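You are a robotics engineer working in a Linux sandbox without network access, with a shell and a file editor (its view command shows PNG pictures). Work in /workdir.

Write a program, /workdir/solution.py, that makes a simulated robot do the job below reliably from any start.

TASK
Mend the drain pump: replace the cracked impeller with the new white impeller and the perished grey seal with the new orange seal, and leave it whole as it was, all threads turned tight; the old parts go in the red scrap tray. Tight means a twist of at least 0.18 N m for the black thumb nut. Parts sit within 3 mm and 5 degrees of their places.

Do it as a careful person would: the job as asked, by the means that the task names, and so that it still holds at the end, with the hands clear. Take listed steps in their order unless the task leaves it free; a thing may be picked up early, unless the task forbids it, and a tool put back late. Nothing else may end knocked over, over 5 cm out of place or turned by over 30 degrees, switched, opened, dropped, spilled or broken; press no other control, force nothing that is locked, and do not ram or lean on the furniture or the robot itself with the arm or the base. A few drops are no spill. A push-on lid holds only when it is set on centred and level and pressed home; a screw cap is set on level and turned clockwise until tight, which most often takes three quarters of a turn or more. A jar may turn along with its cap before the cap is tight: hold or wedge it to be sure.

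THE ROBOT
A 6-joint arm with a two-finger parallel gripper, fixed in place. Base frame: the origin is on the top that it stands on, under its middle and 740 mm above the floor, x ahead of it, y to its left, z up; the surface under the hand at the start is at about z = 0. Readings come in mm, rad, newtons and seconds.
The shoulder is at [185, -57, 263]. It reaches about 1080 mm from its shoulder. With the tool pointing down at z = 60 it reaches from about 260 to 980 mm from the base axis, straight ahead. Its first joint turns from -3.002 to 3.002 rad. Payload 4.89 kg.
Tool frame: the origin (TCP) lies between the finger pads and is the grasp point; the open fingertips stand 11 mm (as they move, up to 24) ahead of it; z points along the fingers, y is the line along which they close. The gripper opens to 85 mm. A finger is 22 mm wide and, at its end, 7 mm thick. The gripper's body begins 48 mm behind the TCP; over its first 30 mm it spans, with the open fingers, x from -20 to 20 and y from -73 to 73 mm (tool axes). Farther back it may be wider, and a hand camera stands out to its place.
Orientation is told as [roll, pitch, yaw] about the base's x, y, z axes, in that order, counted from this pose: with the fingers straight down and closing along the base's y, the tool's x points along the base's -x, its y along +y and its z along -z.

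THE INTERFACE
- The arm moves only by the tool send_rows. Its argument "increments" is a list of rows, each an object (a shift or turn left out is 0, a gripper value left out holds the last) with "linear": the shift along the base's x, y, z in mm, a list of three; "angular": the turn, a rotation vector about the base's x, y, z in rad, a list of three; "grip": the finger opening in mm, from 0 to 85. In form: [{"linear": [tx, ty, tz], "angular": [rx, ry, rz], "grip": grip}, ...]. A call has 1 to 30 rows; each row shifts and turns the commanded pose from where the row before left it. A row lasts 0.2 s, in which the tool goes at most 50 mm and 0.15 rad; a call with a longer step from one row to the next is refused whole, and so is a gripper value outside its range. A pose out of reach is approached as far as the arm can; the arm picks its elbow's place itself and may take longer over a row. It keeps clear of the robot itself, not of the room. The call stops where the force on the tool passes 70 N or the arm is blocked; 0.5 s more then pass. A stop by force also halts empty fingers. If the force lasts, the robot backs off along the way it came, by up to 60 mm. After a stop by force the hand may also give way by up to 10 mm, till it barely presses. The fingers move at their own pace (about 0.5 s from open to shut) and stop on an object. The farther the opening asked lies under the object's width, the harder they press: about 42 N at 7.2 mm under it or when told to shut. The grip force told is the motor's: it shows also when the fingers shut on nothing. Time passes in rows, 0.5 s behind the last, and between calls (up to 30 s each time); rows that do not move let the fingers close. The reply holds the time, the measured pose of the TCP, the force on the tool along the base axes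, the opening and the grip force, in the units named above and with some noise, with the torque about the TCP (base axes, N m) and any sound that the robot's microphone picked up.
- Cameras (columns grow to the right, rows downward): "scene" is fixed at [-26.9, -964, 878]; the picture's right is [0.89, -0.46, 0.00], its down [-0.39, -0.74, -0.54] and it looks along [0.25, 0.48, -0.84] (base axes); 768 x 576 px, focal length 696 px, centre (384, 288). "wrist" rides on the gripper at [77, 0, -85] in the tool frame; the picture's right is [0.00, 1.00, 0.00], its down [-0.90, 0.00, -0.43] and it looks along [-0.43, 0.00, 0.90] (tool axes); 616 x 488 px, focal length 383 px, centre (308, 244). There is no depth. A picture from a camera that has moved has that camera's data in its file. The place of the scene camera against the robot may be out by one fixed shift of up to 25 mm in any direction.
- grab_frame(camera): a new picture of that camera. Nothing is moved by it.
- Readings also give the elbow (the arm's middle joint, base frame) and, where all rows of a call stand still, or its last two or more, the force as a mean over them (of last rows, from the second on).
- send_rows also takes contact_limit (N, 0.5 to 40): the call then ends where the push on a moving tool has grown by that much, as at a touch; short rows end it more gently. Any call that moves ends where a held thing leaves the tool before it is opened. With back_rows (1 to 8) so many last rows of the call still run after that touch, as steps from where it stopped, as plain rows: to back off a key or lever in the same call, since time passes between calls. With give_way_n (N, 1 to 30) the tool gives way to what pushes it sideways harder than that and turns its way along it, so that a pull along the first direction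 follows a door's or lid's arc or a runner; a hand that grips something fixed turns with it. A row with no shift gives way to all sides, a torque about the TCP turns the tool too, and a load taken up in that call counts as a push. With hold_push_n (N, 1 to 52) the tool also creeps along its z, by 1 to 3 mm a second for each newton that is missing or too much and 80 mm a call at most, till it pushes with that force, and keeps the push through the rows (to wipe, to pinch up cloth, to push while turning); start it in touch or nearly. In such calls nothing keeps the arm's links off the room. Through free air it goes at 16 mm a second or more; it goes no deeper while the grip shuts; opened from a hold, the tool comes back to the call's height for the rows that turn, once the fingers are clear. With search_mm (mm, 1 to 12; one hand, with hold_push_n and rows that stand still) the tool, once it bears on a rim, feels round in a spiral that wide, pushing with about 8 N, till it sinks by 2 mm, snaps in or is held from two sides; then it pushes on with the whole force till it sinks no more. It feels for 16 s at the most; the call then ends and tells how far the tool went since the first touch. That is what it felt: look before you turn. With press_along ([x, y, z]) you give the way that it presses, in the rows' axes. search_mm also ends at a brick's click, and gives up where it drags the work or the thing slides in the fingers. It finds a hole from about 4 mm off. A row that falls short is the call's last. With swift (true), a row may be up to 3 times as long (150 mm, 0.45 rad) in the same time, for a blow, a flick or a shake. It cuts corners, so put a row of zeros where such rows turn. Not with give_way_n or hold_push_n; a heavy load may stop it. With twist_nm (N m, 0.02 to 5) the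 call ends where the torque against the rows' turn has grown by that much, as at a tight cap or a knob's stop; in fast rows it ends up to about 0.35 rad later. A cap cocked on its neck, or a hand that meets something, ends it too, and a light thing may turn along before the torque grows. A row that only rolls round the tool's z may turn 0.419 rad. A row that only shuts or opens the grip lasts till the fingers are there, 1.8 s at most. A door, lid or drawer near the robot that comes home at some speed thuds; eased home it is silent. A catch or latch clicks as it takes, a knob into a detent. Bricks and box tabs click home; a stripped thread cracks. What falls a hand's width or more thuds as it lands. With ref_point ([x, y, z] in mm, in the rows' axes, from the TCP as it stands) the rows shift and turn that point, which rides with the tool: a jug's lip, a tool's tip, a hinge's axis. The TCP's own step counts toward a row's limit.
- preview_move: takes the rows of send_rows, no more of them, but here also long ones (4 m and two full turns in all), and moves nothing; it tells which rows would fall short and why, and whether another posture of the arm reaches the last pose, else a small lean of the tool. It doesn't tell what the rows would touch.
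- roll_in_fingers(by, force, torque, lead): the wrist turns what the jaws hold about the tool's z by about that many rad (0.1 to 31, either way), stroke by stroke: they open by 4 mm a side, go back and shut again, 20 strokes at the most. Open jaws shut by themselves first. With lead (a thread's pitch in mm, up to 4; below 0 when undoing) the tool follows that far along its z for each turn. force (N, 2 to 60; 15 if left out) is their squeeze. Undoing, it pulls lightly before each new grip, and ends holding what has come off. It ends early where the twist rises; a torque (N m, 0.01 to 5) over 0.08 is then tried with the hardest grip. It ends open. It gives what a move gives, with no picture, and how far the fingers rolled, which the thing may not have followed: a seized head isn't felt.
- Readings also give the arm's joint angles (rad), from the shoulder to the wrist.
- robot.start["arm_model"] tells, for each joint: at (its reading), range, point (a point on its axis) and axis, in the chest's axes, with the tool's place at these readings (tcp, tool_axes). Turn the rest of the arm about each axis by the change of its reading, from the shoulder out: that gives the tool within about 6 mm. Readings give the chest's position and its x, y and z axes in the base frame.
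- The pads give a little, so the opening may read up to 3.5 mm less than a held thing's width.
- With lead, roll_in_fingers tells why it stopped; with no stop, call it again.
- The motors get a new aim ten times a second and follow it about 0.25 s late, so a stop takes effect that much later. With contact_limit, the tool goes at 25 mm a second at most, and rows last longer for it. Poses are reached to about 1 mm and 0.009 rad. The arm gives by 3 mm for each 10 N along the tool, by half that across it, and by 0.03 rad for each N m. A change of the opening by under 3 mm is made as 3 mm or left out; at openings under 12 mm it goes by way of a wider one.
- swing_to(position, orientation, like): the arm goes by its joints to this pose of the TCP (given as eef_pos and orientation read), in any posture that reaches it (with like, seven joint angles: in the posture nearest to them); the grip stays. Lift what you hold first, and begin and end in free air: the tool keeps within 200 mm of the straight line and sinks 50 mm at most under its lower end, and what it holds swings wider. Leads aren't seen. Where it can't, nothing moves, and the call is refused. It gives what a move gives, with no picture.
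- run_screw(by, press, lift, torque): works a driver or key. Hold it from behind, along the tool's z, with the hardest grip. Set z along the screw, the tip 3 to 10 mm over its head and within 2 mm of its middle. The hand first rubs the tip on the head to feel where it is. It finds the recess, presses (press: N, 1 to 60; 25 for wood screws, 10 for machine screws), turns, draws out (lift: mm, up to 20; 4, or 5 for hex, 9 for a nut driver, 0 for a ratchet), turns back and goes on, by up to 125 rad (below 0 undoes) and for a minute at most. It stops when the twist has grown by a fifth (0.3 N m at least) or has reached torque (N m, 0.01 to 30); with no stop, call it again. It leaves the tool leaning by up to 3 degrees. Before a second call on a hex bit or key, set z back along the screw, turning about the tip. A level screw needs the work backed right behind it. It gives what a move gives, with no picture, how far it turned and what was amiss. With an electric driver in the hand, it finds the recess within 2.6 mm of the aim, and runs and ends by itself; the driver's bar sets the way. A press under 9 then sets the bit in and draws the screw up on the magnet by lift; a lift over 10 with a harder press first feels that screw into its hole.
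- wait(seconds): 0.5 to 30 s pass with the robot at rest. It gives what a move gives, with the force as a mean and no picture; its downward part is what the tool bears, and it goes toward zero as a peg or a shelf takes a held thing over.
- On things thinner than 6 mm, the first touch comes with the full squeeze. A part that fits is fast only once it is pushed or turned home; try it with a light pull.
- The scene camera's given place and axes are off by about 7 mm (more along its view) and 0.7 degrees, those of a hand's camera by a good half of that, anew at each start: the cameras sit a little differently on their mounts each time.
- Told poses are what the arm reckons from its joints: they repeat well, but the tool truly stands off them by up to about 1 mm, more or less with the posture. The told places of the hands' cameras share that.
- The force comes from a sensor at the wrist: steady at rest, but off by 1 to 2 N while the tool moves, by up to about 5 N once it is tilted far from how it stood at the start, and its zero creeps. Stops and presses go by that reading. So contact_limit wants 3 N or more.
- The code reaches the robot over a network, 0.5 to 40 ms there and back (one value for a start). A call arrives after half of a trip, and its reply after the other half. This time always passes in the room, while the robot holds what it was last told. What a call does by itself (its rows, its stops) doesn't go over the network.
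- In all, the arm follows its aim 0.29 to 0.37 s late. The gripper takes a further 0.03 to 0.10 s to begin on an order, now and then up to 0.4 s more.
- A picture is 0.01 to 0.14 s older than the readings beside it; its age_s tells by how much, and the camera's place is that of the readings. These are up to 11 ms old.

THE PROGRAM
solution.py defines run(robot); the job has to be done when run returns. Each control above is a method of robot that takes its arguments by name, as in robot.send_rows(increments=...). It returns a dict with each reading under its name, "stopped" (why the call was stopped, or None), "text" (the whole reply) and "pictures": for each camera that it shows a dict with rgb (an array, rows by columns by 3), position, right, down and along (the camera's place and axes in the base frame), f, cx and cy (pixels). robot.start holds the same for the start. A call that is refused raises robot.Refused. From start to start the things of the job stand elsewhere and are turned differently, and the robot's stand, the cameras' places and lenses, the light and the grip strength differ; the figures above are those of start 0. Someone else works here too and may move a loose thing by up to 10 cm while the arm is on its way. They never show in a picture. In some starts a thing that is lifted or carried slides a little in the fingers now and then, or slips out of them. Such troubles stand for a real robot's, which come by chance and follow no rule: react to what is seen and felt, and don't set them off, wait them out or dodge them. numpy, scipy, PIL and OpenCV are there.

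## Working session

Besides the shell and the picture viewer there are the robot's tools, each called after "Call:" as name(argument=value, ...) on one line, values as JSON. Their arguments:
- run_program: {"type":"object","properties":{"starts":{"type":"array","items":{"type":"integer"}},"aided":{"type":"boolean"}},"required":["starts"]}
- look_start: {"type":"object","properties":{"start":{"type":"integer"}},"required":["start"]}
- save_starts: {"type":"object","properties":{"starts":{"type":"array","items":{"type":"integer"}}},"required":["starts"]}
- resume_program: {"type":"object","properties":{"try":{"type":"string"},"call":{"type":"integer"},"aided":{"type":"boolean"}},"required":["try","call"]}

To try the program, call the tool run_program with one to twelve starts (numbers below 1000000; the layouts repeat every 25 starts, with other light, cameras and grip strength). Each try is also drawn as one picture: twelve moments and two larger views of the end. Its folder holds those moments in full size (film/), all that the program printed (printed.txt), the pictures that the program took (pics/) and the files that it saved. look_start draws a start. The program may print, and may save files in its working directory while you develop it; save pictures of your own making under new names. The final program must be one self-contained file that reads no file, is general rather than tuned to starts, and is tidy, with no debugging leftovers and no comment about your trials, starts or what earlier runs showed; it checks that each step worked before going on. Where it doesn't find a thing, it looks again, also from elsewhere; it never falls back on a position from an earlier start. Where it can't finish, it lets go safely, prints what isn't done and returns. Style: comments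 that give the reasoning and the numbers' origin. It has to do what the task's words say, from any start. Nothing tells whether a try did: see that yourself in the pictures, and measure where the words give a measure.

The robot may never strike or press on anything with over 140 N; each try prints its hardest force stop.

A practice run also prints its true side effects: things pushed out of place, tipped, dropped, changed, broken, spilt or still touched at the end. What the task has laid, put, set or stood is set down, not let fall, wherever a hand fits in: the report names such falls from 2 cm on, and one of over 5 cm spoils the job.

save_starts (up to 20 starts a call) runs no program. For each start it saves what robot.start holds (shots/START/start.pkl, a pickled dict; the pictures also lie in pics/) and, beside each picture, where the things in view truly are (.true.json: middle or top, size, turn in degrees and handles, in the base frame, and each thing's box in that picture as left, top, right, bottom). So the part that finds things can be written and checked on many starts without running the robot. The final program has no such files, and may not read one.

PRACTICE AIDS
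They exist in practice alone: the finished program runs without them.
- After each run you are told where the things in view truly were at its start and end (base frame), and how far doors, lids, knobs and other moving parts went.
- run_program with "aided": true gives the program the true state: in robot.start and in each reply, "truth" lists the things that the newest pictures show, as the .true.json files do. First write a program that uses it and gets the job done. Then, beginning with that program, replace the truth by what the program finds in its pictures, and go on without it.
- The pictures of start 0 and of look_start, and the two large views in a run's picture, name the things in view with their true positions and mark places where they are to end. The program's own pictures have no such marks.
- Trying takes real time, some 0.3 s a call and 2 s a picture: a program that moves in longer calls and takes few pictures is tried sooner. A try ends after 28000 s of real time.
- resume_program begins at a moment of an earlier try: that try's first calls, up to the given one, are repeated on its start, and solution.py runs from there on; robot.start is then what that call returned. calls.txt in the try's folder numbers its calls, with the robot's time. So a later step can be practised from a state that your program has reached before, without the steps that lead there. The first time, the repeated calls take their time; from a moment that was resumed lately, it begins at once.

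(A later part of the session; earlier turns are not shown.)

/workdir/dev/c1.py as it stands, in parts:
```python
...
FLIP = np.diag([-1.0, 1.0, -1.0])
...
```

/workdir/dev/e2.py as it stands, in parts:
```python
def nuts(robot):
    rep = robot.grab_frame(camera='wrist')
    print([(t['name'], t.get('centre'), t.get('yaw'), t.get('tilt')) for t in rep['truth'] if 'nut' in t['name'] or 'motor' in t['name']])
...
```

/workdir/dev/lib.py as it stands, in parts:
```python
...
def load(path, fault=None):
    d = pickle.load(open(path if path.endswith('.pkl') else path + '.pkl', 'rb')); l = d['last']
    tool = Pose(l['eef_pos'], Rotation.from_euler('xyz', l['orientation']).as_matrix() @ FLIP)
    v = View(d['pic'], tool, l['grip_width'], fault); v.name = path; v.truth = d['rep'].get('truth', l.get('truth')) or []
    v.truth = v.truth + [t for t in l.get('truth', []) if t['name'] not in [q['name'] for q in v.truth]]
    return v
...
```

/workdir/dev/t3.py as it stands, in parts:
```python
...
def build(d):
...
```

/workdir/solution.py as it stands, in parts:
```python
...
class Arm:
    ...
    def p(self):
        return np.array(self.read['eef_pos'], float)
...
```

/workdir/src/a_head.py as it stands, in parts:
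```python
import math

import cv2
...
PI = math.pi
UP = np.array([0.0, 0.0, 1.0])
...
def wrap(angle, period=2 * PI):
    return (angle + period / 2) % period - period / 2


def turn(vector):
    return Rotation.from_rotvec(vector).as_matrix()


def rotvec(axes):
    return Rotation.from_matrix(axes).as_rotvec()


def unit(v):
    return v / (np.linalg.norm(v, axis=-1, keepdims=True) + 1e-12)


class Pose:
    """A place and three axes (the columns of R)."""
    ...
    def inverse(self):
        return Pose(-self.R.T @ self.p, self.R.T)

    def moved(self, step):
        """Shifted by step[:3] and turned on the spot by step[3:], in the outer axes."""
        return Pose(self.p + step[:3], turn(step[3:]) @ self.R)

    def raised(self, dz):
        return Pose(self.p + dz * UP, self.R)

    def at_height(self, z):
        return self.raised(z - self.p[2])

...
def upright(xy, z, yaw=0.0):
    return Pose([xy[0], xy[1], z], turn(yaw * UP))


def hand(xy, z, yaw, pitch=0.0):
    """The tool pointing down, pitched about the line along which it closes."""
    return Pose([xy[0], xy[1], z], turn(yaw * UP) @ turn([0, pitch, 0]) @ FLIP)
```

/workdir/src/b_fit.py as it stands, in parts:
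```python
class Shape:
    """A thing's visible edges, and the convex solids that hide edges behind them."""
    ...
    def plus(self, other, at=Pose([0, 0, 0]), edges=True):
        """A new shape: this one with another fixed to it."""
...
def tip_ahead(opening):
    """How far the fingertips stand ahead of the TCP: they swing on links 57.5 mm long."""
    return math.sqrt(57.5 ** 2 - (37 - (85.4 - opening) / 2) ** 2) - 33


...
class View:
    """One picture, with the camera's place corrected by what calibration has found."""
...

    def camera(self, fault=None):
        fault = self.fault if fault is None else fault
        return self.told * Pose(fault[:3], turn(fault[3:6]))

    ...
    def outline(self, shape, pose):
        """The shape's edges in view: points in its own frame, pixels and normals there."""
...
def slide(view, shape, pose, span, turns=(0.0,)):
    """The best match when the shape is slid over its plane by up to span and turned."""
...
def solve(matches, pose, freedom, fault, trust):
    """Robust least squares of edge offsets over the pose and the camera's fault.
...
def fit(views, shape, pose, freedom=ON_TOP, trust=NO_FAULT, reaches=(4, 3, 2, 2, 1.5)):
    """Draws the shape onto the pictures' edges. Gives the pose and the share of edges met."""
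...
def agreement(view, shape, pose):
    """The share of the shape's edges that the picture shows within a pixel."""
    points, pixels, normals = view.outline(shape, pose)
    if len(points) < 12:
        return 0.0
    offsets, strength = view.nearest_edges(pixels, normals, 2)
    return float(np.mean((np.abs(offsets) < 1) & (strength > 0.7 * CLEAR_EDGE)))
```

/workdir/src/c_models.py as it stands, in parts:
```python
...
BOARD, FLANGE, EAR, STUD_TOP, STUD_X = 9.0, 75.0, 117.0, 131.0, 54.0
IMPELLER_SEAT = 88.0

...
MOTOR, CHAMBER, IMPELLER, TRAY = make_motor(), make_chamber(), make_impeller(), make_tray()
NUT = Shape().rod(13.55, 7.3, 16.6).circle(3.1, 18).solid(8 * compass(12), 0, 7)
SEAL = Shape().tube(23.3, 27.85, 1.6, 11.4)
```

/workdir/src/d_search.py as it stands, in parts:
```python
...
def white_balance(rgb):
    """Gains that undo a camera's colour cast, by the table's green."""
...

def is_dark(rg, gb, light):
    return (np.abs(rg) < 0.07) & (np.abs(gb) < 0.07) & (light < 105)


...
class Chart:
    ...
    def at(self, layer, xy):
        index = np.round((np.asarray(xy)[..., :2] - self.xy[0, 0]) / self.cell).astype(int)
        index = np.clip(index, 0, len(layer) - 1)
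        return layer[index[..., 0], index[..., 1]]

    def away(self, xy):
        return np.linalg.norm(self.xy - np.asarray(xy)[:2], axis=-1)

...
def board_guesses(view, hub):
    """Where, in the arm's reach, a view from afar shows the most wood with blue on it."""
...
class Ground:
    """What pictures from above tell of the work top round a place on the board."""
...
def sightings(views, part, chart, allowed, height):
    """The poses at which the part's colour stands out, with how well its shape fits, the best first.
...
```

```bash
cd /workdir; cat > dev/t8.py <<'E'
exec(open('/workdir/dev/lib.py').read())
for i in range(0,25,2):
    s=pickle.load(open(f'/workdir/shots/{i}/start.pkl','rb'))
    tool=Pose(s['eef_pos'], Rotation.from_euler('xyz', s['orientation']).as_matrix() @ FLIP)
    v=View(s['pictures']['wrist']); m=tool.inverse()*v.told
    print(i,m.p,np.round(m.R[:,2],3),v.f,v.rgb.shape,s['chest position'],s['chest axes'][0],s['arm_model']['point'][0],s['arm_model']['range'][6])
print({k:v for k,v in s['pictures']['wrist'].items() if k!='rgb'})
E
python3 dev/t8.py; grep -h "short\|reach" runs/017_start14/printed.txt | cut -c1-420 | head -5; grep -rhoE "stopped in row [0-9]+: [^;]*;" runs/*/printed.txt | sed 's/row [0-9]*/row N/' | sort | uniq -c; head -5 runs/017_start14/calls.txt; ls runs/017_start14/pics | head
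```

```text
0 [ 76.23  -0.65 -83.75] [-0.43  0.    0.9 ] 382.7 (488, 616, 3) [-0.0, -0.1, 263.0] [1.0, -0.0003, 0.0] [60.0, 0.0, 0.0] [-3.05433, 3.05433]
2 [ 76.52  -0.5  -83.98] [-0.43 -0.    0.9 ] 382.7 (488, 616, 3) [-0.0, 0.1, 263.0] [1.0, 0.0004, 0.0] [60.0, 0.0, 0.0] [-3.05433, 3.05433]
4 [ 76.23  -0.35 -84.15] [-0.43 -0.    0.9 ] 382.7 (488, 616, 3) [-0.0, 0.1, 263.0] [1.0, 0.0, 0.0] [60.0, 0.0, 0.0] [-3.05433, 3.05433]
6 [ 76.4   -0.65 -84.  ] [-0.43  0.    0.9 ] 382.7 (488, 616, 3) [-0.0, -0.0, 262.9] [1.0, 0.0004, 0.0] [60.0, 0.0, 0.0] [-3.05433, 3.05433]
8 [ 76.6  -0.5 -84. ] [-0.43 -0.    0.9 ] 382.7 (488, 616, 3) [0.2, -0.0, 262.9] [1.0, 0.0, 0.0] [60.0, 0.0, 0.0] [-3.05433, 3.05433]
10 [ 76.7  -0.4 -83.8] [-0.43  0.    0.9 ] 382.7 (488, 616, 3) [-0.1, -0.1, 263.0] [1.0, 0.0003, 0.0] [60.0, 0.0, 0.0] [-3.05433, 3.05433]
12 [ 76.5   -0.53 -83.8 ] [-0.43  0.    0.9 ] 382.7 (488, 616, 3) [0.0, 0.1, 262.7] [1.0, 0.0, 0.0] [60.0, 0.0, 0.0] [-3.05433, 3.05433]
14 [ 76.4   -0.55 -84.1 ] [-0.43 -0.    0.9 ] 382.7 (488, 616, 3) [0.1, 0.1, 263.1] [1.0, 0.0, 0.0] [60.0, 0.0, 0.0] [-3.05433, 3.05433]
16 [ 76.4   -0.51 -83.8 ] [-0.43 -0.    0.9 ] 382.7 (488, 616, 3) [-0.1, -0.1, 262.9] [1.0, 0.0001, 0.0] [60.0, 0.0, 0.0] [-3.05433, 3.05433]
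18 [ 76.5  -0.6 -84. ] [-0.43  0.    0.9 ] 382.7 (488, 616, 3) [0.1, -0.0, 262.9] [1.0, 0.0, 0.0] [60.0, 0.0, 0.0] [-3.05433, 3.05433]
20 [ 76.6  -0.4 -83.6] [-0.43 -0.    0.9 ] 382.7 (488, 616, 3) [-0.1, 0.2, 262.9] [1.0, 0.0, 0.0] [60.0, 0.0, 0.0] [-3.05433, 3.05433]
22 [ 76.2   -0.43 -83.8 ] [-0.43 -0.    0.9 ] 382.7 (488, 616, 3) [-0.2, 0.0, 262.9] [1.0, 0.0002, 0.0] [60.0, 0.0, 0.0] [-3.05433, 3.05433]
24 [ 77.    -0.72 -83.6 ] [-0.43  0.    0.9 ] 382.7 (488, 616, 3) [0.1, 0.0, 262.9] [1.0, -0.0001, 0.0] [60.0, 0.0, 0.0] [-3.05433, 3.05433]
{'position': array([  59.8, -516. ,  448. ]), 'right': array([ 0.,  1., -0.]), 'down': array([ 0.9 , -0.  ,  0.43]), 'along': array([ 0.43, -0.  , -0.9 ]), 'f': 382.7, 'cx': 308.0, 'cy': 244.0, 'age_s': 0.024}
-2.8 {'stopped': None, 'would fall short': "row 2 (row 2: the arm would meet the robot's body; short by 104.0 mm and 0.0 rad; another posture of the arm reaches the last pose)", 'pictures': {}}
-2.1 {'stopped': None, 'would fall short': "row 2 (row 2: the arm would meet the robot's body; short by 104.0 mm and 0.0 rad; another posture of the arm reaches the last pose)", 'pictures': {}}
-1.4 {'stopped': None, 'would fall short': "row 2 (row 2: the arm would meet the robot's body; short by 104.0 mm and 0.0 rad; another posture of the arm reaches the last pose)", 'pictures': {}}
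-0.7 {'stopped': None, 'would fall short': "row 2 (row 2: the arm would meet the robot's body; short by 104.0 mm and 0.0 rad; another posture of the arm reaches the last pose)", 'pictures': {}}
0.0 {'stopped': None, 'would fall short': "row 2 (row 2: the arm would meet the robot's body; short by 129.0 mm and 0.0 rad; no clear posture reaches the last pose from here; it does with the tool turned by [0.017, 0.262, 0.0] rad about the base axes)", 'pictures': {}}
     27 stopped in row N: the force on the tool changed by as much as was asked;
      5 stopped in row N: the held thing left the tool;
     24 stopped in row N: the torque grew by the amount asked;
1 1.1 s send_rows
2 3.9 s send_rows
3 3.9 s grab_frame
4 6.8 s send_rows
5 6.9 s grab_frame
000_scene.json
000_scene.png
000_wrist.json
000_wrist.png
003_wrist.json
003_wrist.png
006_wrist.json
006_wrist.png
008_wrist.json
008_wrist.png
```

```bash
cd /workdir; cat > dev/t8.py <<'E'
exec(open('/workdir/dev/lib.py').read())
np.set_printoptions(precision=4)
for f in sorted(glob.glob('runs/017_start4/*.pkl'))+sorted(glob.glob('runs/008_start0/k*.pkl'))+sorted(glob.glob('runs/017_start14/cal*.pkl')):
    v=load(f); m=v.tool.inverse()*v.told
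    print(f[-16:],np.round(m.p,2),rotvec(m.R),round(v.tool.yaw,2),np.round(v.tool.p))
d=pickle.load(open(f,'rb')); print({k:v.tolist() if hasattr(v,'tolist') else v for k,v in d['pic'].items() if k!='rgb'})
E
python3 dev/t8.py
```

```text
_start4/cal0.pkl [ 76.5   -0.32 -84.  ] [-0.35   -0.3487  1.5445] -2.91 [224. 478. 260.]
_start4/cal1.pkl [ 76.62  -0.52 -83.95] [-0.348  -0.3479  1.5447] 1.77 [224. 478. 240.]
_start4/cal2.pkl [ 76.23  -0.51 -84.01] [-0.3448 -0.3486  1.5438] 0.17 [224. 478. 290.]
_start4/cal3.pkl [ 76.58  -0.28 -83.73] [-0.3486 -0.3524  1.5432] -1.43 [224. 478. 241.]
_start4/cal4.pkl [ 76.55  -0.51 -83.81] [-0.3474 -0.3486  1.5439] 0.34 [255. 489. 229.]
7_start4/imp.pkl [ 76.59  -0.39 -83.75] [-0.3503 -0.3489  1.5439] -2.93 [309. 310. 111.]
_start4/over.pkl [ 76.35  -0.72 -83.98] [-0.3471 -0.3468  1.5441] 0.35 [254. 489. 419.]
_start4/seal.pkl [ 76.51  -0.43 -84.1 ] [-0.3505 -0.3489  1.5442] -2.79 [212. 278. 111.]
_start4/tray.pkl [ 76.28  -0.4  -84.1 ] [-0.3505 -0.3485  1.544 ] -2.79 [285. 676. 160.]
08_start0/k0.pkl [ 76.33  -0.59 -83.92] [-0.3483 -0.348   1.5407] 0.24 [ 278. -464.  142.]
08_start0/k1.pkl [ 76.39  -0.28 -83.8 ] [-0.3487 -0.3487  1.5434] 0.26 [ 227. -476.  140.]
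08_start0/k2.pkl [ 76.58  -0.29 -83.96] [-0.3491 -0.3472  1.5436] 0.25 [ 245. -472.  170.]
08_start0/k3.pkl [ 76.65  -0.74 -84.11] [-0.3473 -0.3484  1.5427] -1.32 [ 245. -472.  170.]
08_start0/k4.pkl [ 76.48  -0.61 -83.92] [-0.3479 -0.3493  1.5418] -2.89 [ 245. -472.  169.]
08_start0/k5.pkl [ 76.38  -0.57 -84.04] [-0.3498 -0.3479  1.5421] 1.82 [ 245. -472.  169.]
start14/cal0.pkl [ 76.59  -0.65 -83.9 ] [-0.3487 -0.3491  1.5435] 1.77 [ 536. -176.  260.]
start14/cal1.pkl [ 76.79  -0.26 -83.5 ] [-0.3491 -0.3514  1.5436] 0.18 [ 536. -176.  240.]
start14/cal2.pkl [ 76.77  -0.58 -83.7 ] [-0.3504 -0.3488  1.5433] -1.42 [ 536. -176.  291.]
start14/cal3.pkl [ 76.53  -0.7  -83.75] [-0.3482 -0.3468  1.5438] -3.02 [ 536. -176.  240.]
start14/cal4.pkl [ 76.56  -0.47 -83.77] [-0.349  -0.3511  1.5434] 0.56 [ 564. -159.  230.]
{'position': [537.0, -177.0, 338.7], 'right': [-0.5291, 0.8486, 0.002], 'down': [0.8485, 0.5291, -0.0027], 'along': [-0.0034, 0.0003, -1.0], 'f': 382.7, 'cx': 308.0, 'cy': 244.0, 'age_s': 0.017}
```

```bash
cd /workdir; cat > src/e_arm.py <<'E'


class Mishap(Exception):
    """A step went wrong in a way that a fresh look and another try may mend."""


class Dropped(Mishap):
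    """What the hand carried has left it."""


STILL = {}  # a row that doesn't move
ROLL = 2.85  # the wrist rolls to 3.05 rad either way
STIFFNESS = np.array([6.5, 6.5, 3.0])  # N per mm, with the tool pointing down


class Arm:
    """Moves in the base frame. Every move counts from the measured pose, so errors don't add up."""

    def __init__(self, robot):
        self.robot, start = robot, robot.start
        self.heard = ''
        self.note(start)
        model = start['arm_model']
        self.hub = (start['chest position'] + np.array(model['point'][0]) @ start['chest axes'])[:2]
        # The wrist stands this far beside the plane in which the arm bends.
        self.side = abs(np.subtract(model['tcp'], model['point'][0]) @ model['axis'][1])
        self.mount = self.tool.inverse() * View(start['pictures']['wrist']).told
        self.carrying = False

    def note(self, reply):
        self.tool = Pose(reply['eef_pos'], Rotation.from_euler('xyz', reply['orientation']).as_matrix() @ FLIP)
        self.opening, self.roll = reply['grip_width'], reply['joint angles'][6]
        self.force = np.array(reply.get('mean force', reply['contact_force']))
        self.heard += str(reply.get('heard', ''))
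        self.stopped = reply['stopped'] or next((key for key in reply if 'out of reach' in key), '')

    def send(self, rows, **options):
        """Runs the rows and tells whether they all ran."""
        for first in range(0, len(rows), 30):
            self.note(self.robot.send_rows(increments=rows[first:first + 30], **options))
            if self.carrying and 'left the tool' in self.stopped:
                raise Dropped('the part slipped from the fingers')
            if self.stopped:
                return False
        return True

    def heading(self, pose):
        """The first joint's angle at this pose; the wrist lies 142 mm behind the TCP."""
        x, y = pose([0, 0, -142])[:2] - self.hub
        return math.atan2(y, x) - math.asin(min(1.0, self.side / math.hypot(x, y)))

    def roll_at(self, pose):
        return wrap(self.heading(pose) - pose.yaw)

    def rolled(self, xy, z, roll, pitch=0.0):
        """The pose at this place in which the wrist has about this roll."""
        return hand(xy, z, self.heading(hand(xy, z, 0)) - roll, pitch)

    def path(self, start, goal, step=45.0, angle=0.14):
        """Rows that go round the robot, and turn the way that keeps the wrist off its stops."""
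        def polar(pose):
            x, y = pose.p[:2] - self.hub
            lean = rotvec(turn(-pose.yaw * UP) @ pose.R @ FLIP)
            return np.r_[math.hypot(x, y), math.atan2(y, x), pose.p[2], pose.yaw, lean]

        begin = polar(start)
        change = polar(goal) - begin
        change[1] = wrap(change[1])
        change[3] = wrap(self.heading(goal) - self.heading(start)) - self.roll_at(goal) + self.roll_at(start)
        length = np.linalg.norm([change[0], change[1] * (begin[0] + max(0, change[0])), change[2]])
        count = max(1, math.ceil(max(length / step, np.linalg.norm(change[3:]) / angle)))
        rows, last = [], start
        for share in np.arange(1, count + 1) / count:
            r, bearing, z, yaw, *lean = begin + share * change
            here = Pose([*(self.hub + [r * math.cos(bearing), r * math.sin(bearing)]), z], turn(yaw * UP) @ turn(lean) @ FLIP)
            rows.append({'linear': (here.p - last.p).tolist(), 'angular': rotvec(here.R @ last.R.T).tolist()})
            last = here
        return rows

    def go(self, goal, opening=None):
        """A move through free air. Tells whether the goal was in reach."""
        for _ in range(3):
            rows = self.path(self.tool, goal) + [STILL]
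            if opening is not None:
                rows[0]['grip'] = opening
            if self.send(rows) or 'reach' in self.stopped:
                return not self.stopped
            # Fingertips that pressed on a part count as having held it; that stop is harmless.
            if 'left the tool' not in self.stopped:
                break
        raise Mishap('the arm met something on its way')

    def rise(self, z):
        if self.tool.p[2] < z - 3:
            self.go(self.tool.at_height(z))

    def travel(self, goal, clear, opening=None):
        """Up to the clear height, across and down; a small correction is made where the hand is."""
        if np.linalg.norm((goal.p - self.tool.p)[:2]) > 12 or np.linalg.norm(rotvec(goal.R @ self.tool.R.T)) > 0.2:
            self.rise(clear)
            self.go(goal.at_height(max(clear, goal.p[2])), opening)
            if goal.p[2] >= clear:
                return not self.stopped
        return self.go(goal, opening)

    def reaches(self, goal, clear):
        over = goal.at_height(clear)
        rows = self.path(self.tool, over, 120, 0.6) + self.path(over, goal, 120)
        return 'would fall short' not in self.robot.preview_move(increments=rows)

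    def settle(self, goal):
        """A move ends up to 1 mm off its aim; a few small ones bring that down to a third."""
        for _ in range(4):
            if np.abs(goal.p - self.tool.p).max() < 0.35 and np.linalg.norm(rotvec(goal.R @ self.tool.R.T)) < 0.01:
                return
            self.send(self.path(self.tool, goal))

    def feel(self, z, limit=3.0, step=1.5):
        """Goes straight up or down to this height. Tells whether a touch stopped it on the way."""
        way = z - self.tool.p[2]
        count = max(1, math.ceil(abs(way) / step))
        self.send([{'linear': [0, 0, way / count]}] * count, contact_limit=limit)
        return 'force' in self.stopped

    def lower(self, goal, limit=5.0):
        """Comes down on the goal from above, mending its line on the way. Tells whether it touched.

        The joints' play depends on the way they last moved, so the corrections go downward too.
        """
        for above in (8, 3, 0):
            if self.tool.p[2] > goal.p[2] + above + 1 or above == 0:
                self.send(self.path(self.tool, goal.raised(above), 4 if above else 1.5), contact_limit=limit)
                if 'force' in self.stopped:
                    return True
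        return False

    def ease(self):
        """Gives way to what pushes on the hand, so that it doesn't jump when the fingers open."""
        for _ in range(3):
            self.send([STILL, STILL])
            if np.abs(self.force).max() < 2:
                return
            self.send([{'linear': np.clip(0.9 * self.force / STIFFNESS, -15, 15).tolist()}])

    def grip(self, opening, rest=0):
        self.send([{'grip': opening}] + [STILL] * rest)

    def spin(self, angle, lead=0.0, step=0.41, **options):
        """Turns about the vertical, rising by lead for each turn anticlockwise."""
        count = max(1, math.ceil(abs(angle) / step))
        row = {'angular': [0, 0, angle / count], 'linear': [0, 0, lead * angle / count / (2 * PI)]}
        return self.send([row] * count, **options)

    def spin_to(self, roll):
        self.spin(self.roll - roll)

    def press(self, force):
        """Pushes down ever harder, till something snaps home or the force is reached."""
        self.heard = ''
        for _ in range(30):
            if self.force[2] > force or 'snap' in self.heard:
                return
            # Pushed along the tool, the arm also leans sideways; that is taken out as it comes.
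            shift = np.clip(0.7 * self.force / STIFFNESS, -1, 1)
            shift[2] = -np.clip((force + 2 - self.force[2]) / STIFFNESS[2], 0.7, 2.5)
            self.send([{'linear': shift.tolist()}, STILL, STILL])
E
cat > src/f_cell.py <<'E'


class Unfinished(Exception):
    """The job can't go on."""


class Grasp:
    """How a part is held: the fingertips this high over its origin and this far beside its axis."""

    def __init__(self, tip, opening, width, aside=0.0, yaws=np.arange(12) * PI / 6):
        self.tip, self.opening, self.width, self.aside, self.yaws = tip, opening, width, aside, yaws

    def poses(self, pose, pitch=0.0):
        for yaw in pose.yaw + np.asarray(self.yaws):
            # A pitched fingertip, 22 mm wide, keeps its lower corner at the same height.
            tips = hand(pose.p, pose.p[2] + self.tip + 11 * abs(math.sin(pitch)), yaw, pitch)
            yield tips * Pose([0, self.aside, -tip_ahead(self.width)])


class Thing(Part):
    """One thing of the job. where is 'pump', 'hand', 'ground' or 'tray'."""

    def __init__(self, name, kind, top, grasp=None, seat=None, where='ground'):
        super().__init__(name, *kind)
        self.top, self.grasp, self.seat, self.where = top, grasp, seat, where
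        self.pose = None


def nut(name, x):
    return Thing(name, (NUT, is_dark, (25, 25), 15), 18, Grasp(6, 38, 26.3), Pose([x, 0, EAR]), 'pump')


def impeller(name, colour, where):
    """Held by its hub, the fingertips just over the vanes."""
    grasp = Grasp(14.5, 28, 14.8, yaws=np.arange(4) * PI / 2)
    return Thing(name, (IMPELLER, colour, (34, 34), 6, PI / 2), 24.7, grasp, Pose([0, 0, IMPELLER_SEAT]), where)


def seal(name, colour, where):
    """Held by its wall, as it squashes when held across."""
    return Thing(name, (SEAL, colour, (54, 54), 10), 12, Grasp(5.8, 17, 6.7, 24.3), Pose([0, 0, FLANGE]), where)


SEEN = 0.55  # share of its edges that a thing shows where it is; elsewhere it stays under 0.45
ROUND_THE_WRIST = (-2.35, -0.8, 0.8, 2.35)


class Cell:
    """Keeps track of where everything is, and finds what isn't where it was."""

    def __init__(self, robot):
        self.robot, self.arm = robot, Arm(robot)
        self.fault, self.gains = np.zeros(6), None
        self.ground = None
        self.load, self.held = None, None  # what the hand carries, and its pose in the tool's frame
        self.pump = Thing('pump', (MOTOR, is_blue, (170, 120), 23, 2 * PI), 145)
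        self.tray = Thing('scrap tray', (TRAY, is_red, (150, 120), 25, PI), 28)
        self.nuts = [nut('first thumb nut', STUD_X), nut('second thumb nut', -STUD_X)]
        self.chamber = Thing('chamber', (CHAMBER, is_grey, (100, 60), 40, 2 * PI), 70,
                             Grasp(54, 45, 30.7, yaws=(PI / 2, -PI / 2)), Pose([0, 0, FLANGE]), 'pump')
        self.old_impeller = impeller('cracked impeller', is_stained, 'pump')
        self.new_impeller = impeller('new impeller', is_pale, 'ground')
        self.old_seal = seal('perished seal', is_dark, 'pump')
        self.new_seal = seal('new seal', is_orange, 'ground')
        self.parts = self.nuts + [self.chamber, self.old_impeller, self.new_impeller, self.old_seal, self.new_seal]
        self.pump.shape = self.pump_with()

    def pump_with(self, but=None):
        shape = MOTOR
        for part in self.parts:
            covered = self.chamber.where == 'pump' and part not in self.nuts + [self.chamber]
            if part.where == 'pump' and part is not but and not covered:
                shape = shape.plus(part.shape, part.seat)
        return shape

    def record(self, part, where, pose=None):
        part.where, part.pose = where, pose
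        self.load = part if where == 'hand' else None
        self.arm.carrying = where == 'hand'
        self.pump.shape = self.pump_with()

    def seat(self, part):
        return self.pump.pose * part.seat

    def clear(self):
        """The TCP's height at which the hand and its load pass over everything."""
        return max(200.0, STUD_TOP + 25 + (self.held.p[2] if self.load else 0))

    def look(self):
        picture = self.robot.grab_frame(camera='wrist')['pictures']['wrist']
        if self.gains is None:
            self.gains = white_balance(picture['rgb'])
        view = View(picture, self.arm.tool, self.arm.opening, self.fault, self.gains)
        if self.load:
            self.check_load(view)
            view.blockers = view.blockers.plus(self.load.shape, view.tool * self.held, False)
        return view

    def check_load(self, view):
        """Finds how the load sits in the fingers now."""
        near, shape = view.from_tool(), self.load.shape
        held, share = fit([near], shape, self.held, (1, 0.5, 0, 0, 0, 0.03), reaches=(3, 2, 2, 1.5))
        if share < 0.6 or np.linalg.norm(held.p - self.held.p) > 1.2:
            # Between two pads a thing can slide along them and swing about the line of closing.
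            pivot = Pose([0, 0, tip_ahead(self.arm.opening) - 4])
            tries = [slide(near, shape, pivot.moved([0, 0, down, 0, swing, 0]) * pivot.inverse() * self.held, 7)
                     for down in (-3, 0, 3, 6, 9) for swing in np.arange(-4, 5) * 0.1]
            for _, guess in sorted(tries, key=lambda t: -t[0])[:4]:
                other, better = fit([near], shape, guess, (2, 1, 2, 0.02, 0.05, 0.02), reaches=(6, 4, 3, 2, 2, 1.5))
                if better > share + 0.03:
                    held, share = other, better
        if self.arm.opening < self.load.grasp.width - 3.5:
            raise Dropped('the fingers are empty')
        if share > 0.4:
            self.held = held

    def from_above(self, xy, height):
        """Pictures straight down on a place, with the hand on each side of the camera in turn."""
        out = np.asarray(xy)[:2] - self.arm.hub
        xy = self.arm.hub + unit(out) * np.clip(np.linalg.norm(out), 430, 720)
        pitch = math.acos(self.arm.mount.R[2, 2])
        for roll in sorted(ROUND_THE_WRIST, reverse=self.arm.roll > 0):
            eye = self.arm.rolled(xy, height, roll, pitch)
            self.arm.travel(eye * Pose(-self.arm.mount.p), max(self.clear(), 330), None if self.load else 85)
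            yield self.look()

    def places(self):
        """Where the pump may stand: by the fixed camera, else anywhere in front of the robot."""
        picture = self.robot.grab_frame(camera='scene')['pictures']['scene']
        yield from board_guesses(View(picture, gains=white_balance(picture['rgb'])), self.arm.hub)
        for bearing in (0, -0.7, -1.4, 0.7, 1.4):
            yield self.arm.hub + 560 * np.array([math.cos(bearing), math.sin(bearing)])

    def find_pump(self):
        for place in self.places():
            for view in self.from_above(place, 580):
                ground = Ground([view], place)
                found = sightings([view], self.pump, ground.chart, ground.room > 0, lambda xy: 0.0)
                if found and found[0][0] > SEEN:
                    self.pump.pose = found[0][1]
                    return
        raise Unfinished('the pump is nowhere to be seen')

    def calibrate(self):
        """Finds how the wrist camera truly sits, from views of the pump from all sides and two heights."""
        for _ in range(3):
            self.find_pump()
            high = list(self.from_above(self.pump.pose.p, 580))
            views = list(high)
            for roll in sorted(ROUND_THE_WRIST, reverse=self.arm.roll > 0):
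                self.arm.travel(self.arm.rolled(self.pump.pose.p, 235 + 20 * math.copysign(1, abs(roll) - 1.5), roll), 200)
                views.append(self.look())
            # Its place is told to about 4 mm and 0.4 degrees.
            shape, trust, matches = self.pump.shape, np.array([6, 6, 6, 0.015, 0.015, 0.015]), []
            for view in views:
                points, pixels, normals = view.outline(shape, slide(view, shape, self.pump.pose, 20, (-0.03, 0, 0.03))[1])
                matches.append((view, points, pixels, normals, np.ones(len(points))))
            pose, fault = solve(matches, self.pump.pose, (20, 20, 0, 0, 0, 0.1), self.fault, trust)
            for view in views:
                view.fault = fault
            pose, _ = fit(views, shape, pose, trust=trust, reaches=(6, 5, 4, 3, 3, 2, 2, 1.5))
            # All views must agree: the pump may have been moved between two of them.
            if min(agreement(view, shape, pose) for view in views) > SEEN:
                self.pump.pose, self.fault = pose, views[0].fault
                self.ground = Ground(high, pose.p)
                for thing in (self.tray, self.new_seal, self.new_impeller):
                    if not self.spot(thing, high):
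                        self.search(thing)
                return
        raise Unfinished("the wrist camera's pictures of the pump don't agree")

    def spot(self, thing, views):
        """Looks for a thing all over these views, save where others are known to be."""
        chart = self.ground.chart
        allowed = self.ground.room > 0
        for other in [self.pump, self.tray] + self.parts:
            if other is not thing and other.where == 'ground' and other.pose is not None:
                allowed = allowed & (chart.away(other.pose.p) > 0.5 * other.size[1])
        height = (lambda xy: 0.0) if thing is self.pump else self.ground.height
        found = sightings(views, thing, chart, allowed, height)
        if found and found[0][0] > SEEN:
            thing.pose = found[0][1]
            return True
        return False

    def search(self, thing):
        """Looks from above: round where the thing was, round the pump, then at both sides of it."""
        middle = self.pump.pose.p[:2]
        out = unit(middle - self.arm.hub) * 200
        stations = [(middle, 580), (middle + out, 450), (middle - out, 450)]
        if thing.pose is not None:
            stations.insert(0, (thing.pose.p, 450))
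        for place, height in stations:
            for view in self.from_above(place, height):
                if self.spot(thing, [view]):
                    return
        raise Unfinished(f'the {thing.name} is nowhere to be seen')

    def follow(self, thing, view):
        """Corrects a thing's pose by a view. Tells whether it is still near where it was."""
        pose, share = fit([view], thing.shape, thing.pose)
        if share < 0.7:
            turns = np.array([0, -4, 4]) / thing.radius if thing.period else (0.0,)
            other, better = fit([view], thing.shape, slide(view, thing.shape, thing.pose, 12, turns)[1])
            if better > share:
                pose, share = other, better
        if share > SEEN:
            thing.pose = pose
        return share > SEEN

    def line_up(self, thing, goal, opening=None):
        """Brings the hand to goal(), which depends on where the thing is, till a picture confirms it."""
        for _ in range(8):
            self.arm.travel(goal(), self.clear(), opening)
            view = self.look()
            if self.follow(thing, view):
                off = self.arm.tool.inverse() * goal()
                if np.linalg.norm(off.p) < 6 and np.linalg.norm(rotvec(off.R)) < 0.1:
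                    return view
            elif not self.spot(thing, [view]):
                self.search(thing)
        raise Mishap(f"the {thing.name} can't be seen well from close by")

    def obstacles(self, but):
        """Everything that stands about, as discs: middle, radius and the height of the top."""
        discs = [(self.pump.pose([x, 0, 0]), 75, 23) for x in (-35, 35)]
        discs += [(self.pump.pose([x, y, 0]), 32, self.pump.top) for x, y in ((-40, 0), (40, 0), (0, 10), (0, -30))]
        discs += [(self.tray.pose([x, y, 0]), 42, 37) for x in (-42, 0, 42) for y in (-27, 27)]
        for part in self.parts:
            if part.where == 'ground' and part is not but:
                discs.append((part.pose.p, 68 if part is self.chamber else part.radius + 2, part.pose.p[2] + part.top))
        return discs

    def elbow_room(self, tool, opening, part):
        """The least gap, in mm, that the hand leaves to other things at this pose."""
        # Discs round the lowest points of the fingers, their links, the gripper's body and the camera.
        discs = [([90, 0, -65], 38)]
        for side in (-1, 1):
            discs += [([0, side * (opening / 2 + 4), 24], 12), ([0, side * (opening / 2 + 10), 5], 16), ([0, side * 48, -25], 26)]
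        gaps = []
        for point, radius in discs:
            point = tool(point)
            gaps.append(self.ground.chart.at(self.ground.room, point) + 0.3 * point[2] - radius)
            gaps += [math.hypot(*(point - middle)[:2]) - radius - other
                     for middle, other, top in self.obstacles(part) if point[2] < top + 8]
        return min(gaps)

    def best(self, tools, opening, part, fits=lambda tool: True):
        """Of these poses the one with enough room that needs the least turning, if one is in reach."""
        def cost(tool):
            return 0.5 * abs(self.arm.roll_at(tool) - self.arm.roll) - min(25, self.elbow_room(tool, opening, part))

        for tool in sorted((t for t in tools if abs(self.arm.roll_at(t)) < ROLL and fits(t)), key=cost):
            if self.arm.reaches(tool, self.clear()):
                return tool
        return None

    def free_place(self, part):
        """The nearest place to the pump that is bare and level, and leaves room round the part."""
        chart, need = self.ground.chart, 75 if part is self.chamber else 30
        gap = np.minimum(self.ground.bare - need, self.ground.room - 90)
        for middle, radius, _ in self.obstacles(part):
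            gap = np.minimum(gap, chart.away(middle) - radius - need - 25)
        reach = chart.away(self.arm.hub)
        cost = chart.away(self.pump.pose.p) + 10 * np.maximum(0, -gap) + 1e4 * ((reach < 340) | (reach > 800))
        xy = chart.xy.reshape(-1, 2)[cost.argmin()]
        return upright(xy, self.ground.height(xy))
E
cat > src/g_job.py <<'E'


STROKE = 2 * ROLL  # what the wrist turns in one go
LEAD = 1.0  # the studs' pitch, mm
TIGHT = 0.29  # N m: well over the 0.18 asked for, and about half of what makes the pads slip


class Job(Cell):
    """The repair, step by step."""

    # Taking and setting down

    def over_pump(self, poses, across=False):
        """Of these poses the one whose fingers stay clear of the studs, with the least wrist roll."""
        def cost(tool):
            off_line = abs(math.sin(tool.yaw - self.pump.pose.yaw - across * PI / 2))
            return 10 * off_line + abs(self.arm.roll_at(tool)) + 100 * (abs(self.arm.roll_at(tool)) > 3)
        return min(poses, key=cost)

    def close_on(self, part, tool, pose):
        """From just over a part: down, shut, and check by the width that it is held."""
        arm = self.arm
        if arm.lower(tool):
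            raise Mishap(f'the fingers met something beside the {part.name}')
        arm.grip(0, 1)
        if abs(arm.opening - part.grasp.width) > 2.5:
            arm.grip(part.grasp.opening)
            raise Mishap(f'the fingers missed the {part.name}')
        self.take(part, pose)

    def take(self, part, pose):
        self.held = self.arm.tool.inverse() * pose
        self.held.p[1] = -part.grasp.aside  # the pads centre it
        self.record(part, 'hand')
        self.look()

    def pick_up(self, part):
        """Takes a part from the work top."""
        def suits(tool):
            # The chamber goes on one way round only, and the wrist must be able to roll to that.
            there = self.seat(part) * part.pose.inverse() * tool
            return part is not self.chamber or abs(self.arm.roll_at(there)) < ROLL

        chosen = {}

        def grasp():
            if not chosen or np.linalg.norm(chosen['at'] - part.pose.p) > 10:
                # Close to the robot the hand gets down only by leaning away from it.
                for lean in (0, 0.15, 0.3, 0.45):
                    tools = [t for pitch in {lean, -lean} for t in part.grasp.poses(part.pose, pitch)]
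                    tool = self.best(tools, part.grasp.opening, part, suits)
                    if tool:
                        break
                else:
                    raise Unfinished(f'the {part.name} is out of reach')
                chosen.update(at=part.pose.p, tool=part.pose.inverse() * tool)
            return part.pose * chosen['tool']

        self.line_up(part, lambda: grasp().raised(part.top - part.grasp.tip + 25), part.grasp.opening)
        self.close_on(part, grasp(), part.pose)

    def let_go(self, part, where, pose=None):
        arm = self.arm
        arm.ease()
        pose = pose or arm.tool * self.held
        self.record(part, where, pose)
        arm.grip(part.grasp.opening - 3)

    def set_down(self, part, place, where):
        """Lowers the load till it stands at this place, and opens."""
        arm = self.arm
        goal = place * self.held.inverse()
        if not (arm.lower(goal.raised(2.5), 3) or arm.feel(goal.p[2] - 12)) or arm.tool.p[2] > goal.p[2] + 4:
            raise Mishap(f"the {part.name} didn't come to rest where it should")
        self.let_go(part, where, place)
        arm.rise(self.clear())

    def park(self, part):
        """Sets the load down on a free place, to be fetched later."""
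        place = self.free_place(part)
        tools = [place.moved([0, 0, 0, 0, 0, yaw]) * self.held.inverse() for yaw in np.arange(12) * PI / 6]
        tool = self.best(tools, part.grasp.opening, part)
        if not tool:
            raise Unfinished(f'there is no place in reach for the {part.name}')
        place = tool * self.held
        self.arm.travel(tool.raised(25), self.clear())
        self.look()
        self.set_down(part, place, 'ground')

    def scrap(self, part, along):
        """Lays the load in the tray, this far along it; the fingers open across the tray."""
        def place():
            turns = [upright((along, 0), TRAY_FLOOR, yaw) for yaw in np.arange(12) * PI / 6 - self.held.yaw]
            return min((self.tray.pose * t for t in turns), key=cost)

        def cost(pose):
            tool = pose * self.held.inverse()
            roll = abs(self.arm.roll_at(tool))
            return 30 * abs(math.sin(tool.yaw - self.tray.pose.yaw)) + roll + 100 * (roll > ROLL)

        self.line_up(self.tray, lambda: (place() * self.held.inverse()).raised(120))
        self.set_down(part, place(), 'tray')

    # Taking the pump apart

    def at_nut(self, nut, roll, risen=0.0):
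        return self.arm.rolled(self.seat(nut).p, EAR + risen + nut.grasp.tip + tip_ahead(nut.grasp.width), roll)

    def reach_nut(self, nut, roll, risen=0.0):
        self.line_up(self.pump, lambda: self.at_nut(nut, roll, risen + 30), nut.grasp.opening)
        if self.arm.lower(self.at_nut(nut, roll, risen)):
            raise Mishap(f'the fingers met something beside the {nut.name}')

    def regrip(self, nut, roll, risen, hard=False):
        """Opens, rolls the wrist back and takes the nut anew."""
        arm = self.arm
        if arm.opening < nut.grasp.width + 5:
            arm.grip(nut.grasp.opening - 3)
        if abs(arm.roll - roll) > 0.1:
            arm.spin_to(roll)
        arm.settle(self.at_nut(nut, roll, risen))
        arm.grip(0 if hard else nut.grasp.width - 2.3)
        if abs(arm.opening - nut.grasp.width) > 1.8:
            raise Mishap(f"the {nut.name} isn't between the fingers")

    def threaded(self):
        """A light pull on the nut in the fingers: tells whether its thread holds it."""
        arm = self.arm
        z = arm.tool.p[2]
        holds = arm.feel(z + 5, 4, 1.0)
        if holds:
            arm.ease()
        return holds

    def unscrew(self, nut):
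        arm, risen = self.arm, 0.0
        self.reach_nut(nut, ROLL)
        for stroke in range(14):
            self.regrip(nut, ROLL, risen, hard=stroke == 0)
            arm.spin(STROKE, LEAD)
            risen = min(THREAD, risen + LEAD * STROKE / (2 * PI))
            if risen == THREAD:
                pose = self.seat(nut).raised(THREAD - arm.tool.p[2])
                if not self.threaded():
                    arm.grip(0)
                    self.take(nut, pose.raised(arm.tool.p[2]))
                    return self.draw_off(nut)
        raise Mishap(f"the {nut.name} doesn't come off its stud")

    def draw_off(self, part):
        """Draws the load straight up, till it is clear of all that guided it."""
        arm = self.arm
        if arm.feel(arm.tool.p[2] + 25, 40, 2.5):
            arm.ease()
            raise Mishap(f"the {part.name} doesn't come away")

    def lift_off(self, part):
        """Takes the chamber or the impeller from its seat."""
        def grasp():
            return self.over_pump(part.grasp.poses(self.seat(part)), part is self.chamber)

        self.line_up(self.pump, lambda: grasp().raised(40), part.grasp.opening)
        self.close_on(part, grasp(), self.seat(part))
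        self.draw_off(part)

    def pull_seal(self, seal):
        """Seated, the seal leaves no wall to take: it is first drawn up by its outside."""
        arm = self.arm

        def across(z):
            return self.over_pump(hand(self.pump.pose.p, z, self.pump.pose.yaw + half) for half in (0, PI))

        for squeeze in (50, 48, 45, None):
            view = self.line_up(self.pump, lambda: across(145), 68)
            pose, share = max((fit([view], SEAL, self.seat(seal).raised(up), (1, 1, 2, 0.03, 0.03, 0))
                               for up in (0, 3, 6, 9)), key=lambda f: f[1])
            seal.seat = Pose([0, 0, pose.p[2]])
            if share > SEEN and pose.p[2] > FLANGE + 5.5:
                break
            if squeeze is None or arm.lower(across(FLANGE + 1.5 + tip_ahead(56))):
                raise Mishap(f"the {seal.name} doesn't come up")
            arm.grip(squeeze, 1)
            top = arm.tool.p[2] + FLANGE + 7.5 - pose.p[2]
            for _ in range(12):
                if arm.tool.p[2] > top - 0.5:
                    break
                arm.send([{'linear': [0, 0, min(2.5, top - arm.tool.p[2] + 0.3)]}, STILL, STILL])
            arm.ease()
            arm.grip(68)
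        tool = self.over_pump(seal.grasp.poses(upright(pose.p, pose.p[2], self.pump.pose.yaw)))
        arm.go(tool.at_height(arm.tool.p[2]), seal.grasp.opening - 2)
        self.close_on(seal, tool, pose)
        self.draw_off(seal)

    # Putting it together

    def insert(self, part, meets, rests, slack):
        """Lowers the load over its seat.

        Its origin is at the height meets where it could first catch, and within slack of rests when it is on.
        """
        arm = self.arm
        turns = np.arange(0, 2 * PI - 0.1, part.period or PI / 12)

        def goal(z):
            seats = (self.seat(part).at_height(z).moved([0, 0, 0, 0, 0, angle]) for angle in turns)
            return self.over_pump(seat * self.held.inverse() for seat in seats)

        def sunk():
            return (arm.tool * self.held).p[2] < rests + slack

        for attempt in range(4):
            self.line_up(self.pump, lambda: goal(meets + 14))
            if not arm.lower(goal(meets + 2), 3):
                arm.feel(goal(rests - 4).p[2], step=1.2)
            if not sunk() and attempt > 0:
                arm.send([STILL] * 5, hold_push_n=8, search_mm=3)
            if sunk():
                return
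            arm.go(goal(meets + 14))
        raise Mishap(f"the {part.name} doesn't go onto its place")

    def press_home(self, part, opening):
        """Pushes a part home with the fingertips, and checks by their height that it went."""
        arm = self.arm

        def goal(above):
            z = part.seat.p[2] + part.top + tip_ahead(opening) + above
            return self.over_pump(hand(self.pump.pose.p, z, self.pump.pose.yaw + half) for half in (0, PI))

        self.line_up(self.pump, lambda: goal(30), opening)
        if not arm.lower(goal(10), 4):
            arm.feel(goal(-3).p[2], 6)
        arm.press(47)
        proud = arm.tool.p[2] - goal(0).p[2]
        arm.go(goal(40))
        if abs(proud) > 2:
            raise Mishap(f"the {part.name} doesn't go home")

    def fit_seal(self, seal):
        self.insert(seal, 85, 83, 3)
        self.let_go(seal, 'pump')
        self.arm.rise(145)
        self.press_home(seal, 42)

    def fit_impeller(self, impeller):
        self.insert(impeller, 104, 89.5, 3)
        self.let_go(impeller, 'pump')
        self.arm.rise(165)
        self.press_home(impeller, 0)

    def fit_chamber(self, chamber):
        self.insert(chamber, 115, FLANGE, 3)
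        self.arm.press(10)
        self.let_go(chamber, 'pump')

    def screw_on(self, nut):
        """Sets a nut on its stud and runs it down to just short of the chamber's ear."""
        arm, risen = self.arm, THREAD
        self.insert(nut, STUD_TOP, EAR + THREAD, 3)
        self.let_go(nut, 'pump')
        for stroke in range(12):
            self.regrip(nut, -ROLL, risen)
            if risen == THREAD:
                arm.send([{'linear': [0, 0, -1]}])  # 3 N, for the thread to take
            if not arm.spin(-STROKE, LEAD, twist_nm=0.15):
                return
            if risen == THREAD and not self.threaded():
                arm.feel(arm.tool.p[2] - 8)
                continue
            risen -= LEAD * STROKE / (2 * PI)
            if risen < 1:
                return
        raise Mishap(f"the {nut.name}'s thread doesn't take")

    def tighten(self):
        """Turn about, as one nut alone would lever the chamber up, till neither turns any further."""
        arm, firm = self.arm, 0
        for visit in range(12):
            nut = self.nuts[visit % 2]
            twist = 0.15 if visit < 2 else TIGHT
            if arm.opening < nut.grasp.width + 5:
                arm.grip(nut.grasp.opening)
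            self.reach_nut(nut, -ROLL, -1)
            turned = 0.0
            for _ in range(4):
                self.regrip(nut, -ROLL, -1, hard=True)
                arm.send([STILL] * 10)  # the twist that comes with the grip dies away in 2 s
                arm.spin(-STROKE if visit < 2 else -1.2, LEAD, 0.15 if visit < 2 else 0.04, twist_nm=twist)
                turned += arm.roll + ROLL
                if arm.stopped:
                    break
            firm = firm + 1 if twist == TIGHT and 'torque' in arm.stopped and turned < 0.25 else 0
            if firm == 2:
                arm.grip(nut.grasp.opening)
                return
        raise Mishap("the nuts don't come tight")

    def mend(self):
        self.calibrate()
        for nut in self.nuts:
            self.unscrew(nut)
            self.park(nut)
        self.lift_off(self.chamber)
        self.park(self.chamber)
        self.lift_off(self.old_impeller)
        self.scrap(self.old_impeller, -38)
        self.pull_seal(self.old_seal)
        self.scrap(self.old_seal, 28)
        self.pick_up(self.new_seal)
        self.fit_seal(self.new_seal)
        self.pick_up(self.new_impeller)
        self.fit_impeller(self.new_impeller)
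        self.pick_up(self.chamber)
        self.fit_chamber(self.chamber)
        for nut in self.nuts:
            self.pick_up(nut)
            self.screw_on(nut)
        self.tighten()
        self.arm.rise(300)


def run(robot):
    job = Job(robot)
    try:
        job.mend()
    except (Mishap, Unfinished) as trouble:
        print('Not done:', trouble)
        job.arm.rise(300)
E
python3 - <<'E'
s=open('/workdir/src/c_models.py').read()
s=s.replace("IMPELLER_SEAT = 88.0","IMPELLER_SEAT, TRAY_FLOOR = 88.0, 4.0\nTHREAD = 6.0  # a nut rises by this much before its thread lets go")
open('/workdir/src/c_models.py','w').write(s)
s=open('/workdir/src/d_search.py').read()
s=s.replace('''def is_dark(''','''def is_grey(rg, gb, light):
    return (np.abs(rg + 0.01) < 0.03) & (gb > -0.06) & (gb < 0.025) & (light > 70)


def is_stained(rg, gb, light):
    return (rg > 0) & (rg < 0.12) & (gb > 0.02) & (light > 50) & (light < 170)


def is_dark(''')
open('/workdir/src/d_search.py','w').write(s)
s=open('/workdir/src/b_fit.py').read()
s=s.replace('''    def camera(self, fault=None):''','''    def from_tool(self):
        """The same picture, with the tool's frame for its world."""
        view, back = copy.copy(self), self.tool.inverse()
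        view.told, view.blockers = back * self.told, Shape().plus(self.blockers, back, False)
        return view

    def camera(self, fault=None):''')
open('/workdir/src/b_fit.py','w').write(s)
s=open('/workdir/src/a_head.py').read()
s=s.replace("import math\n","import copy\nimport math\n")
open('/workdir/src/a_head.py','w').write(s)
E
cat > dev/trace.py <<'E'


# ---- development tracing (not part of the final program) ----
import functools, pickle, time, traceback, os
cv2.setNumThreads(1)
_T0 = time.time(); _LOG = open('log.txt', 'a', buffering=1); _D = [0]; _N = [0]; _TRUTH = {}; _CLK = [0.0]; _JOB = [None]
def _f(x):
    if isinstance(x, Pose): return '<%.1f %.1f %.1f y%.3f l%.3f>' % (*x.p, x.yaw, x.lean)
    if isinstance(x, Part): return x.name
    if isinstance(x, (float, np.floating)): return '%.2f' % x
    if isinstance(x, np.ndarray): return str(np.round(x, 2).tolist()) if x.size < 8 else 'arr'
    if isinstance(x, (tuple, list)): return '(' + ', '.join(_f(q) for q in x[:6]) + ')'
    if isinstance(x, (str, int, bool, np.bool_)) or x is None: return str(x)
    return type(x).__name__
def _log(*a): _LOG.write('%4d %6.1f w%4.0f ' % (_N[0], _CLK[0], time.time() - _T0) + ' ' * _D[0] + ' '.join(a) + '\n')
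def _wrap(owner, name, enter=True):
    fn = owner[name] if isinstance(owner, dict) else getattr(owner, name)
    @functools.wraps(fn)
    def w(*a, **k):
        args = ' '.join(_f(q) for q in a if not isinstance(q, (Cell, Arm)) and not callable(q) or isinstance(q, Pose))
        if enter: _log('>', name, args)
        _D[0] += enter
        try: r = fn(*a, **k)
        except Exception as e:
            _D[0] -= enter; _log('!', name, repr(e)); raise
        _D[0] -= enter
        if not enter: _log('=', name, args, '->', _f(r))
        elif r is not None: _log('<', name, _f(r))
        return r
    owner.__setitem__(name, w) if isinstance(owner, dict) else setattr(owner, name, w)
class _Spy:
    def __init__(self, robot): self._r = robot; self.start = robot.start; self.Refused = robot.Refused
    def __getattr__(self, name):
        def call(**k):
            r = getattr(self._r, name)(**k); _N[0] += 1; _CLK[0] = r.get('clock', _CLK[0])
            if name == 'grab_frame':
                j = _JOB[0]
                pickle.dump(dict(n=_N[0], tool=(j.arm.tool.p, j.arm.tool.R), opening=j.arm.opening, fault=j.fault, gains=j.gains, truth=r.get('truth'), load=j.load and j.load.name, held=j.held and (j.held.p, j.held.R)), open('views.pkl', 'ab'))
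                _log('. picture', k['camera'])
            elif name == 'preview_move': _log('. preview', str(r.get('would fall short', 'ok'))[:150])
            else:
                extra = {q: v for q, v in r.items() if q not in ('stopped', 'text', 'clock', 'eef_pos', 'orientation', 'contact_force', 'mean force', 'torque', 'grip_width', 'grip_force', 'joint angles', 'elbow', 'chest position', 'chest axes', 'truth', 'pictures', "joints allow a turn about the tool's z of") and not q.startswith('stopped')}
                _log('.', '%dr' % len(k.get('increments', ())), str(r['eef_pos']), str(r['orientation']), 'F' + str(r.get('mean force', r['contact_force'])), 'Tz%.2f g%.1f/%.0f j%.2f' % (r['torque'][2], r['grip_width'], r['grip_force'], r['joint angles'][6]), (r['stopped'] or '')[8:60], str({q: v for q, v in k.items() if q != 'increments'} or ''), str(extra or '')[:300])
            seen = {}
            for t in r.get('truth') or []:
                seen.setdefault(t['name'], []).append((t.get('centre', t.get('top')), t.get('yaw'), t.get('tilt')))
            for q, v in seen.items():
                new = [x for x in v if x not in _TRUTH.get(q, [])]
                if new: _log('    TRUTH', q, str(new))
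                _TRUTH[q] = v if len(v) > 1 or 'nut' not in q else (v + [x for x in _TRUTH.get(q, []) if x not in v])[:2]
            return r
        return call
for _n, _v in list(vars(Job).items()):
    if callable(_v) and _n not in ('over_pump', 'at_nut', '__init__', 'mend'): _wrap(Job, _n)
for _n in ('find_pump', 'calibrate', 'spot', 'search', 'follow', 'line_up', 'check_load', 'free_place', 'best', 'record'): _wrap(Cell, _n)
for _n in ('lower', 'feel', 'press', 'ease'): _wrap(Arm, _n)
_wrap(globals(), 'fit', False); _wrap(globals(), 'sightings', False)
_init = Cell.__init__
def _new(self, robot): _JOB[0] = self; _init(self, robot)
Cell.__init__ = _new
_run = run
def run(robot):
    try: _run(_Spy(robot))
    except Exception:
        _LOG.write(traceback.format_exc()); print(traceback.format_exc()[-600:])
    print('t %.0f wall %.0f cpu %.0f calls %d' % (_CLK[0], time.time() - _T0, time.process_time(), _N[0]))
E
cat > dev/build.sh <<'E'
#!/bin/bash
# build.sh [final|extra.py]
cd /workdir
if [ "$1" = final ]; then cat src/*.py > solution.py; else cat src/*.py $1 dev/trace.py > solution.py; fi
python3 -m pyflakes solution.py 2>/dev/null; python3 -c "import runpy,os; os.chdir('/tmp'); runpy.run_path('/workdir/solution.py')"; wc -l solution.py
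E
chmod +x dev/build.sh; sed -i 's/\[a-e\]_/[a-g]_/' dev/lib.py; dev/build.sh
```

```text
1408 solution.py
```

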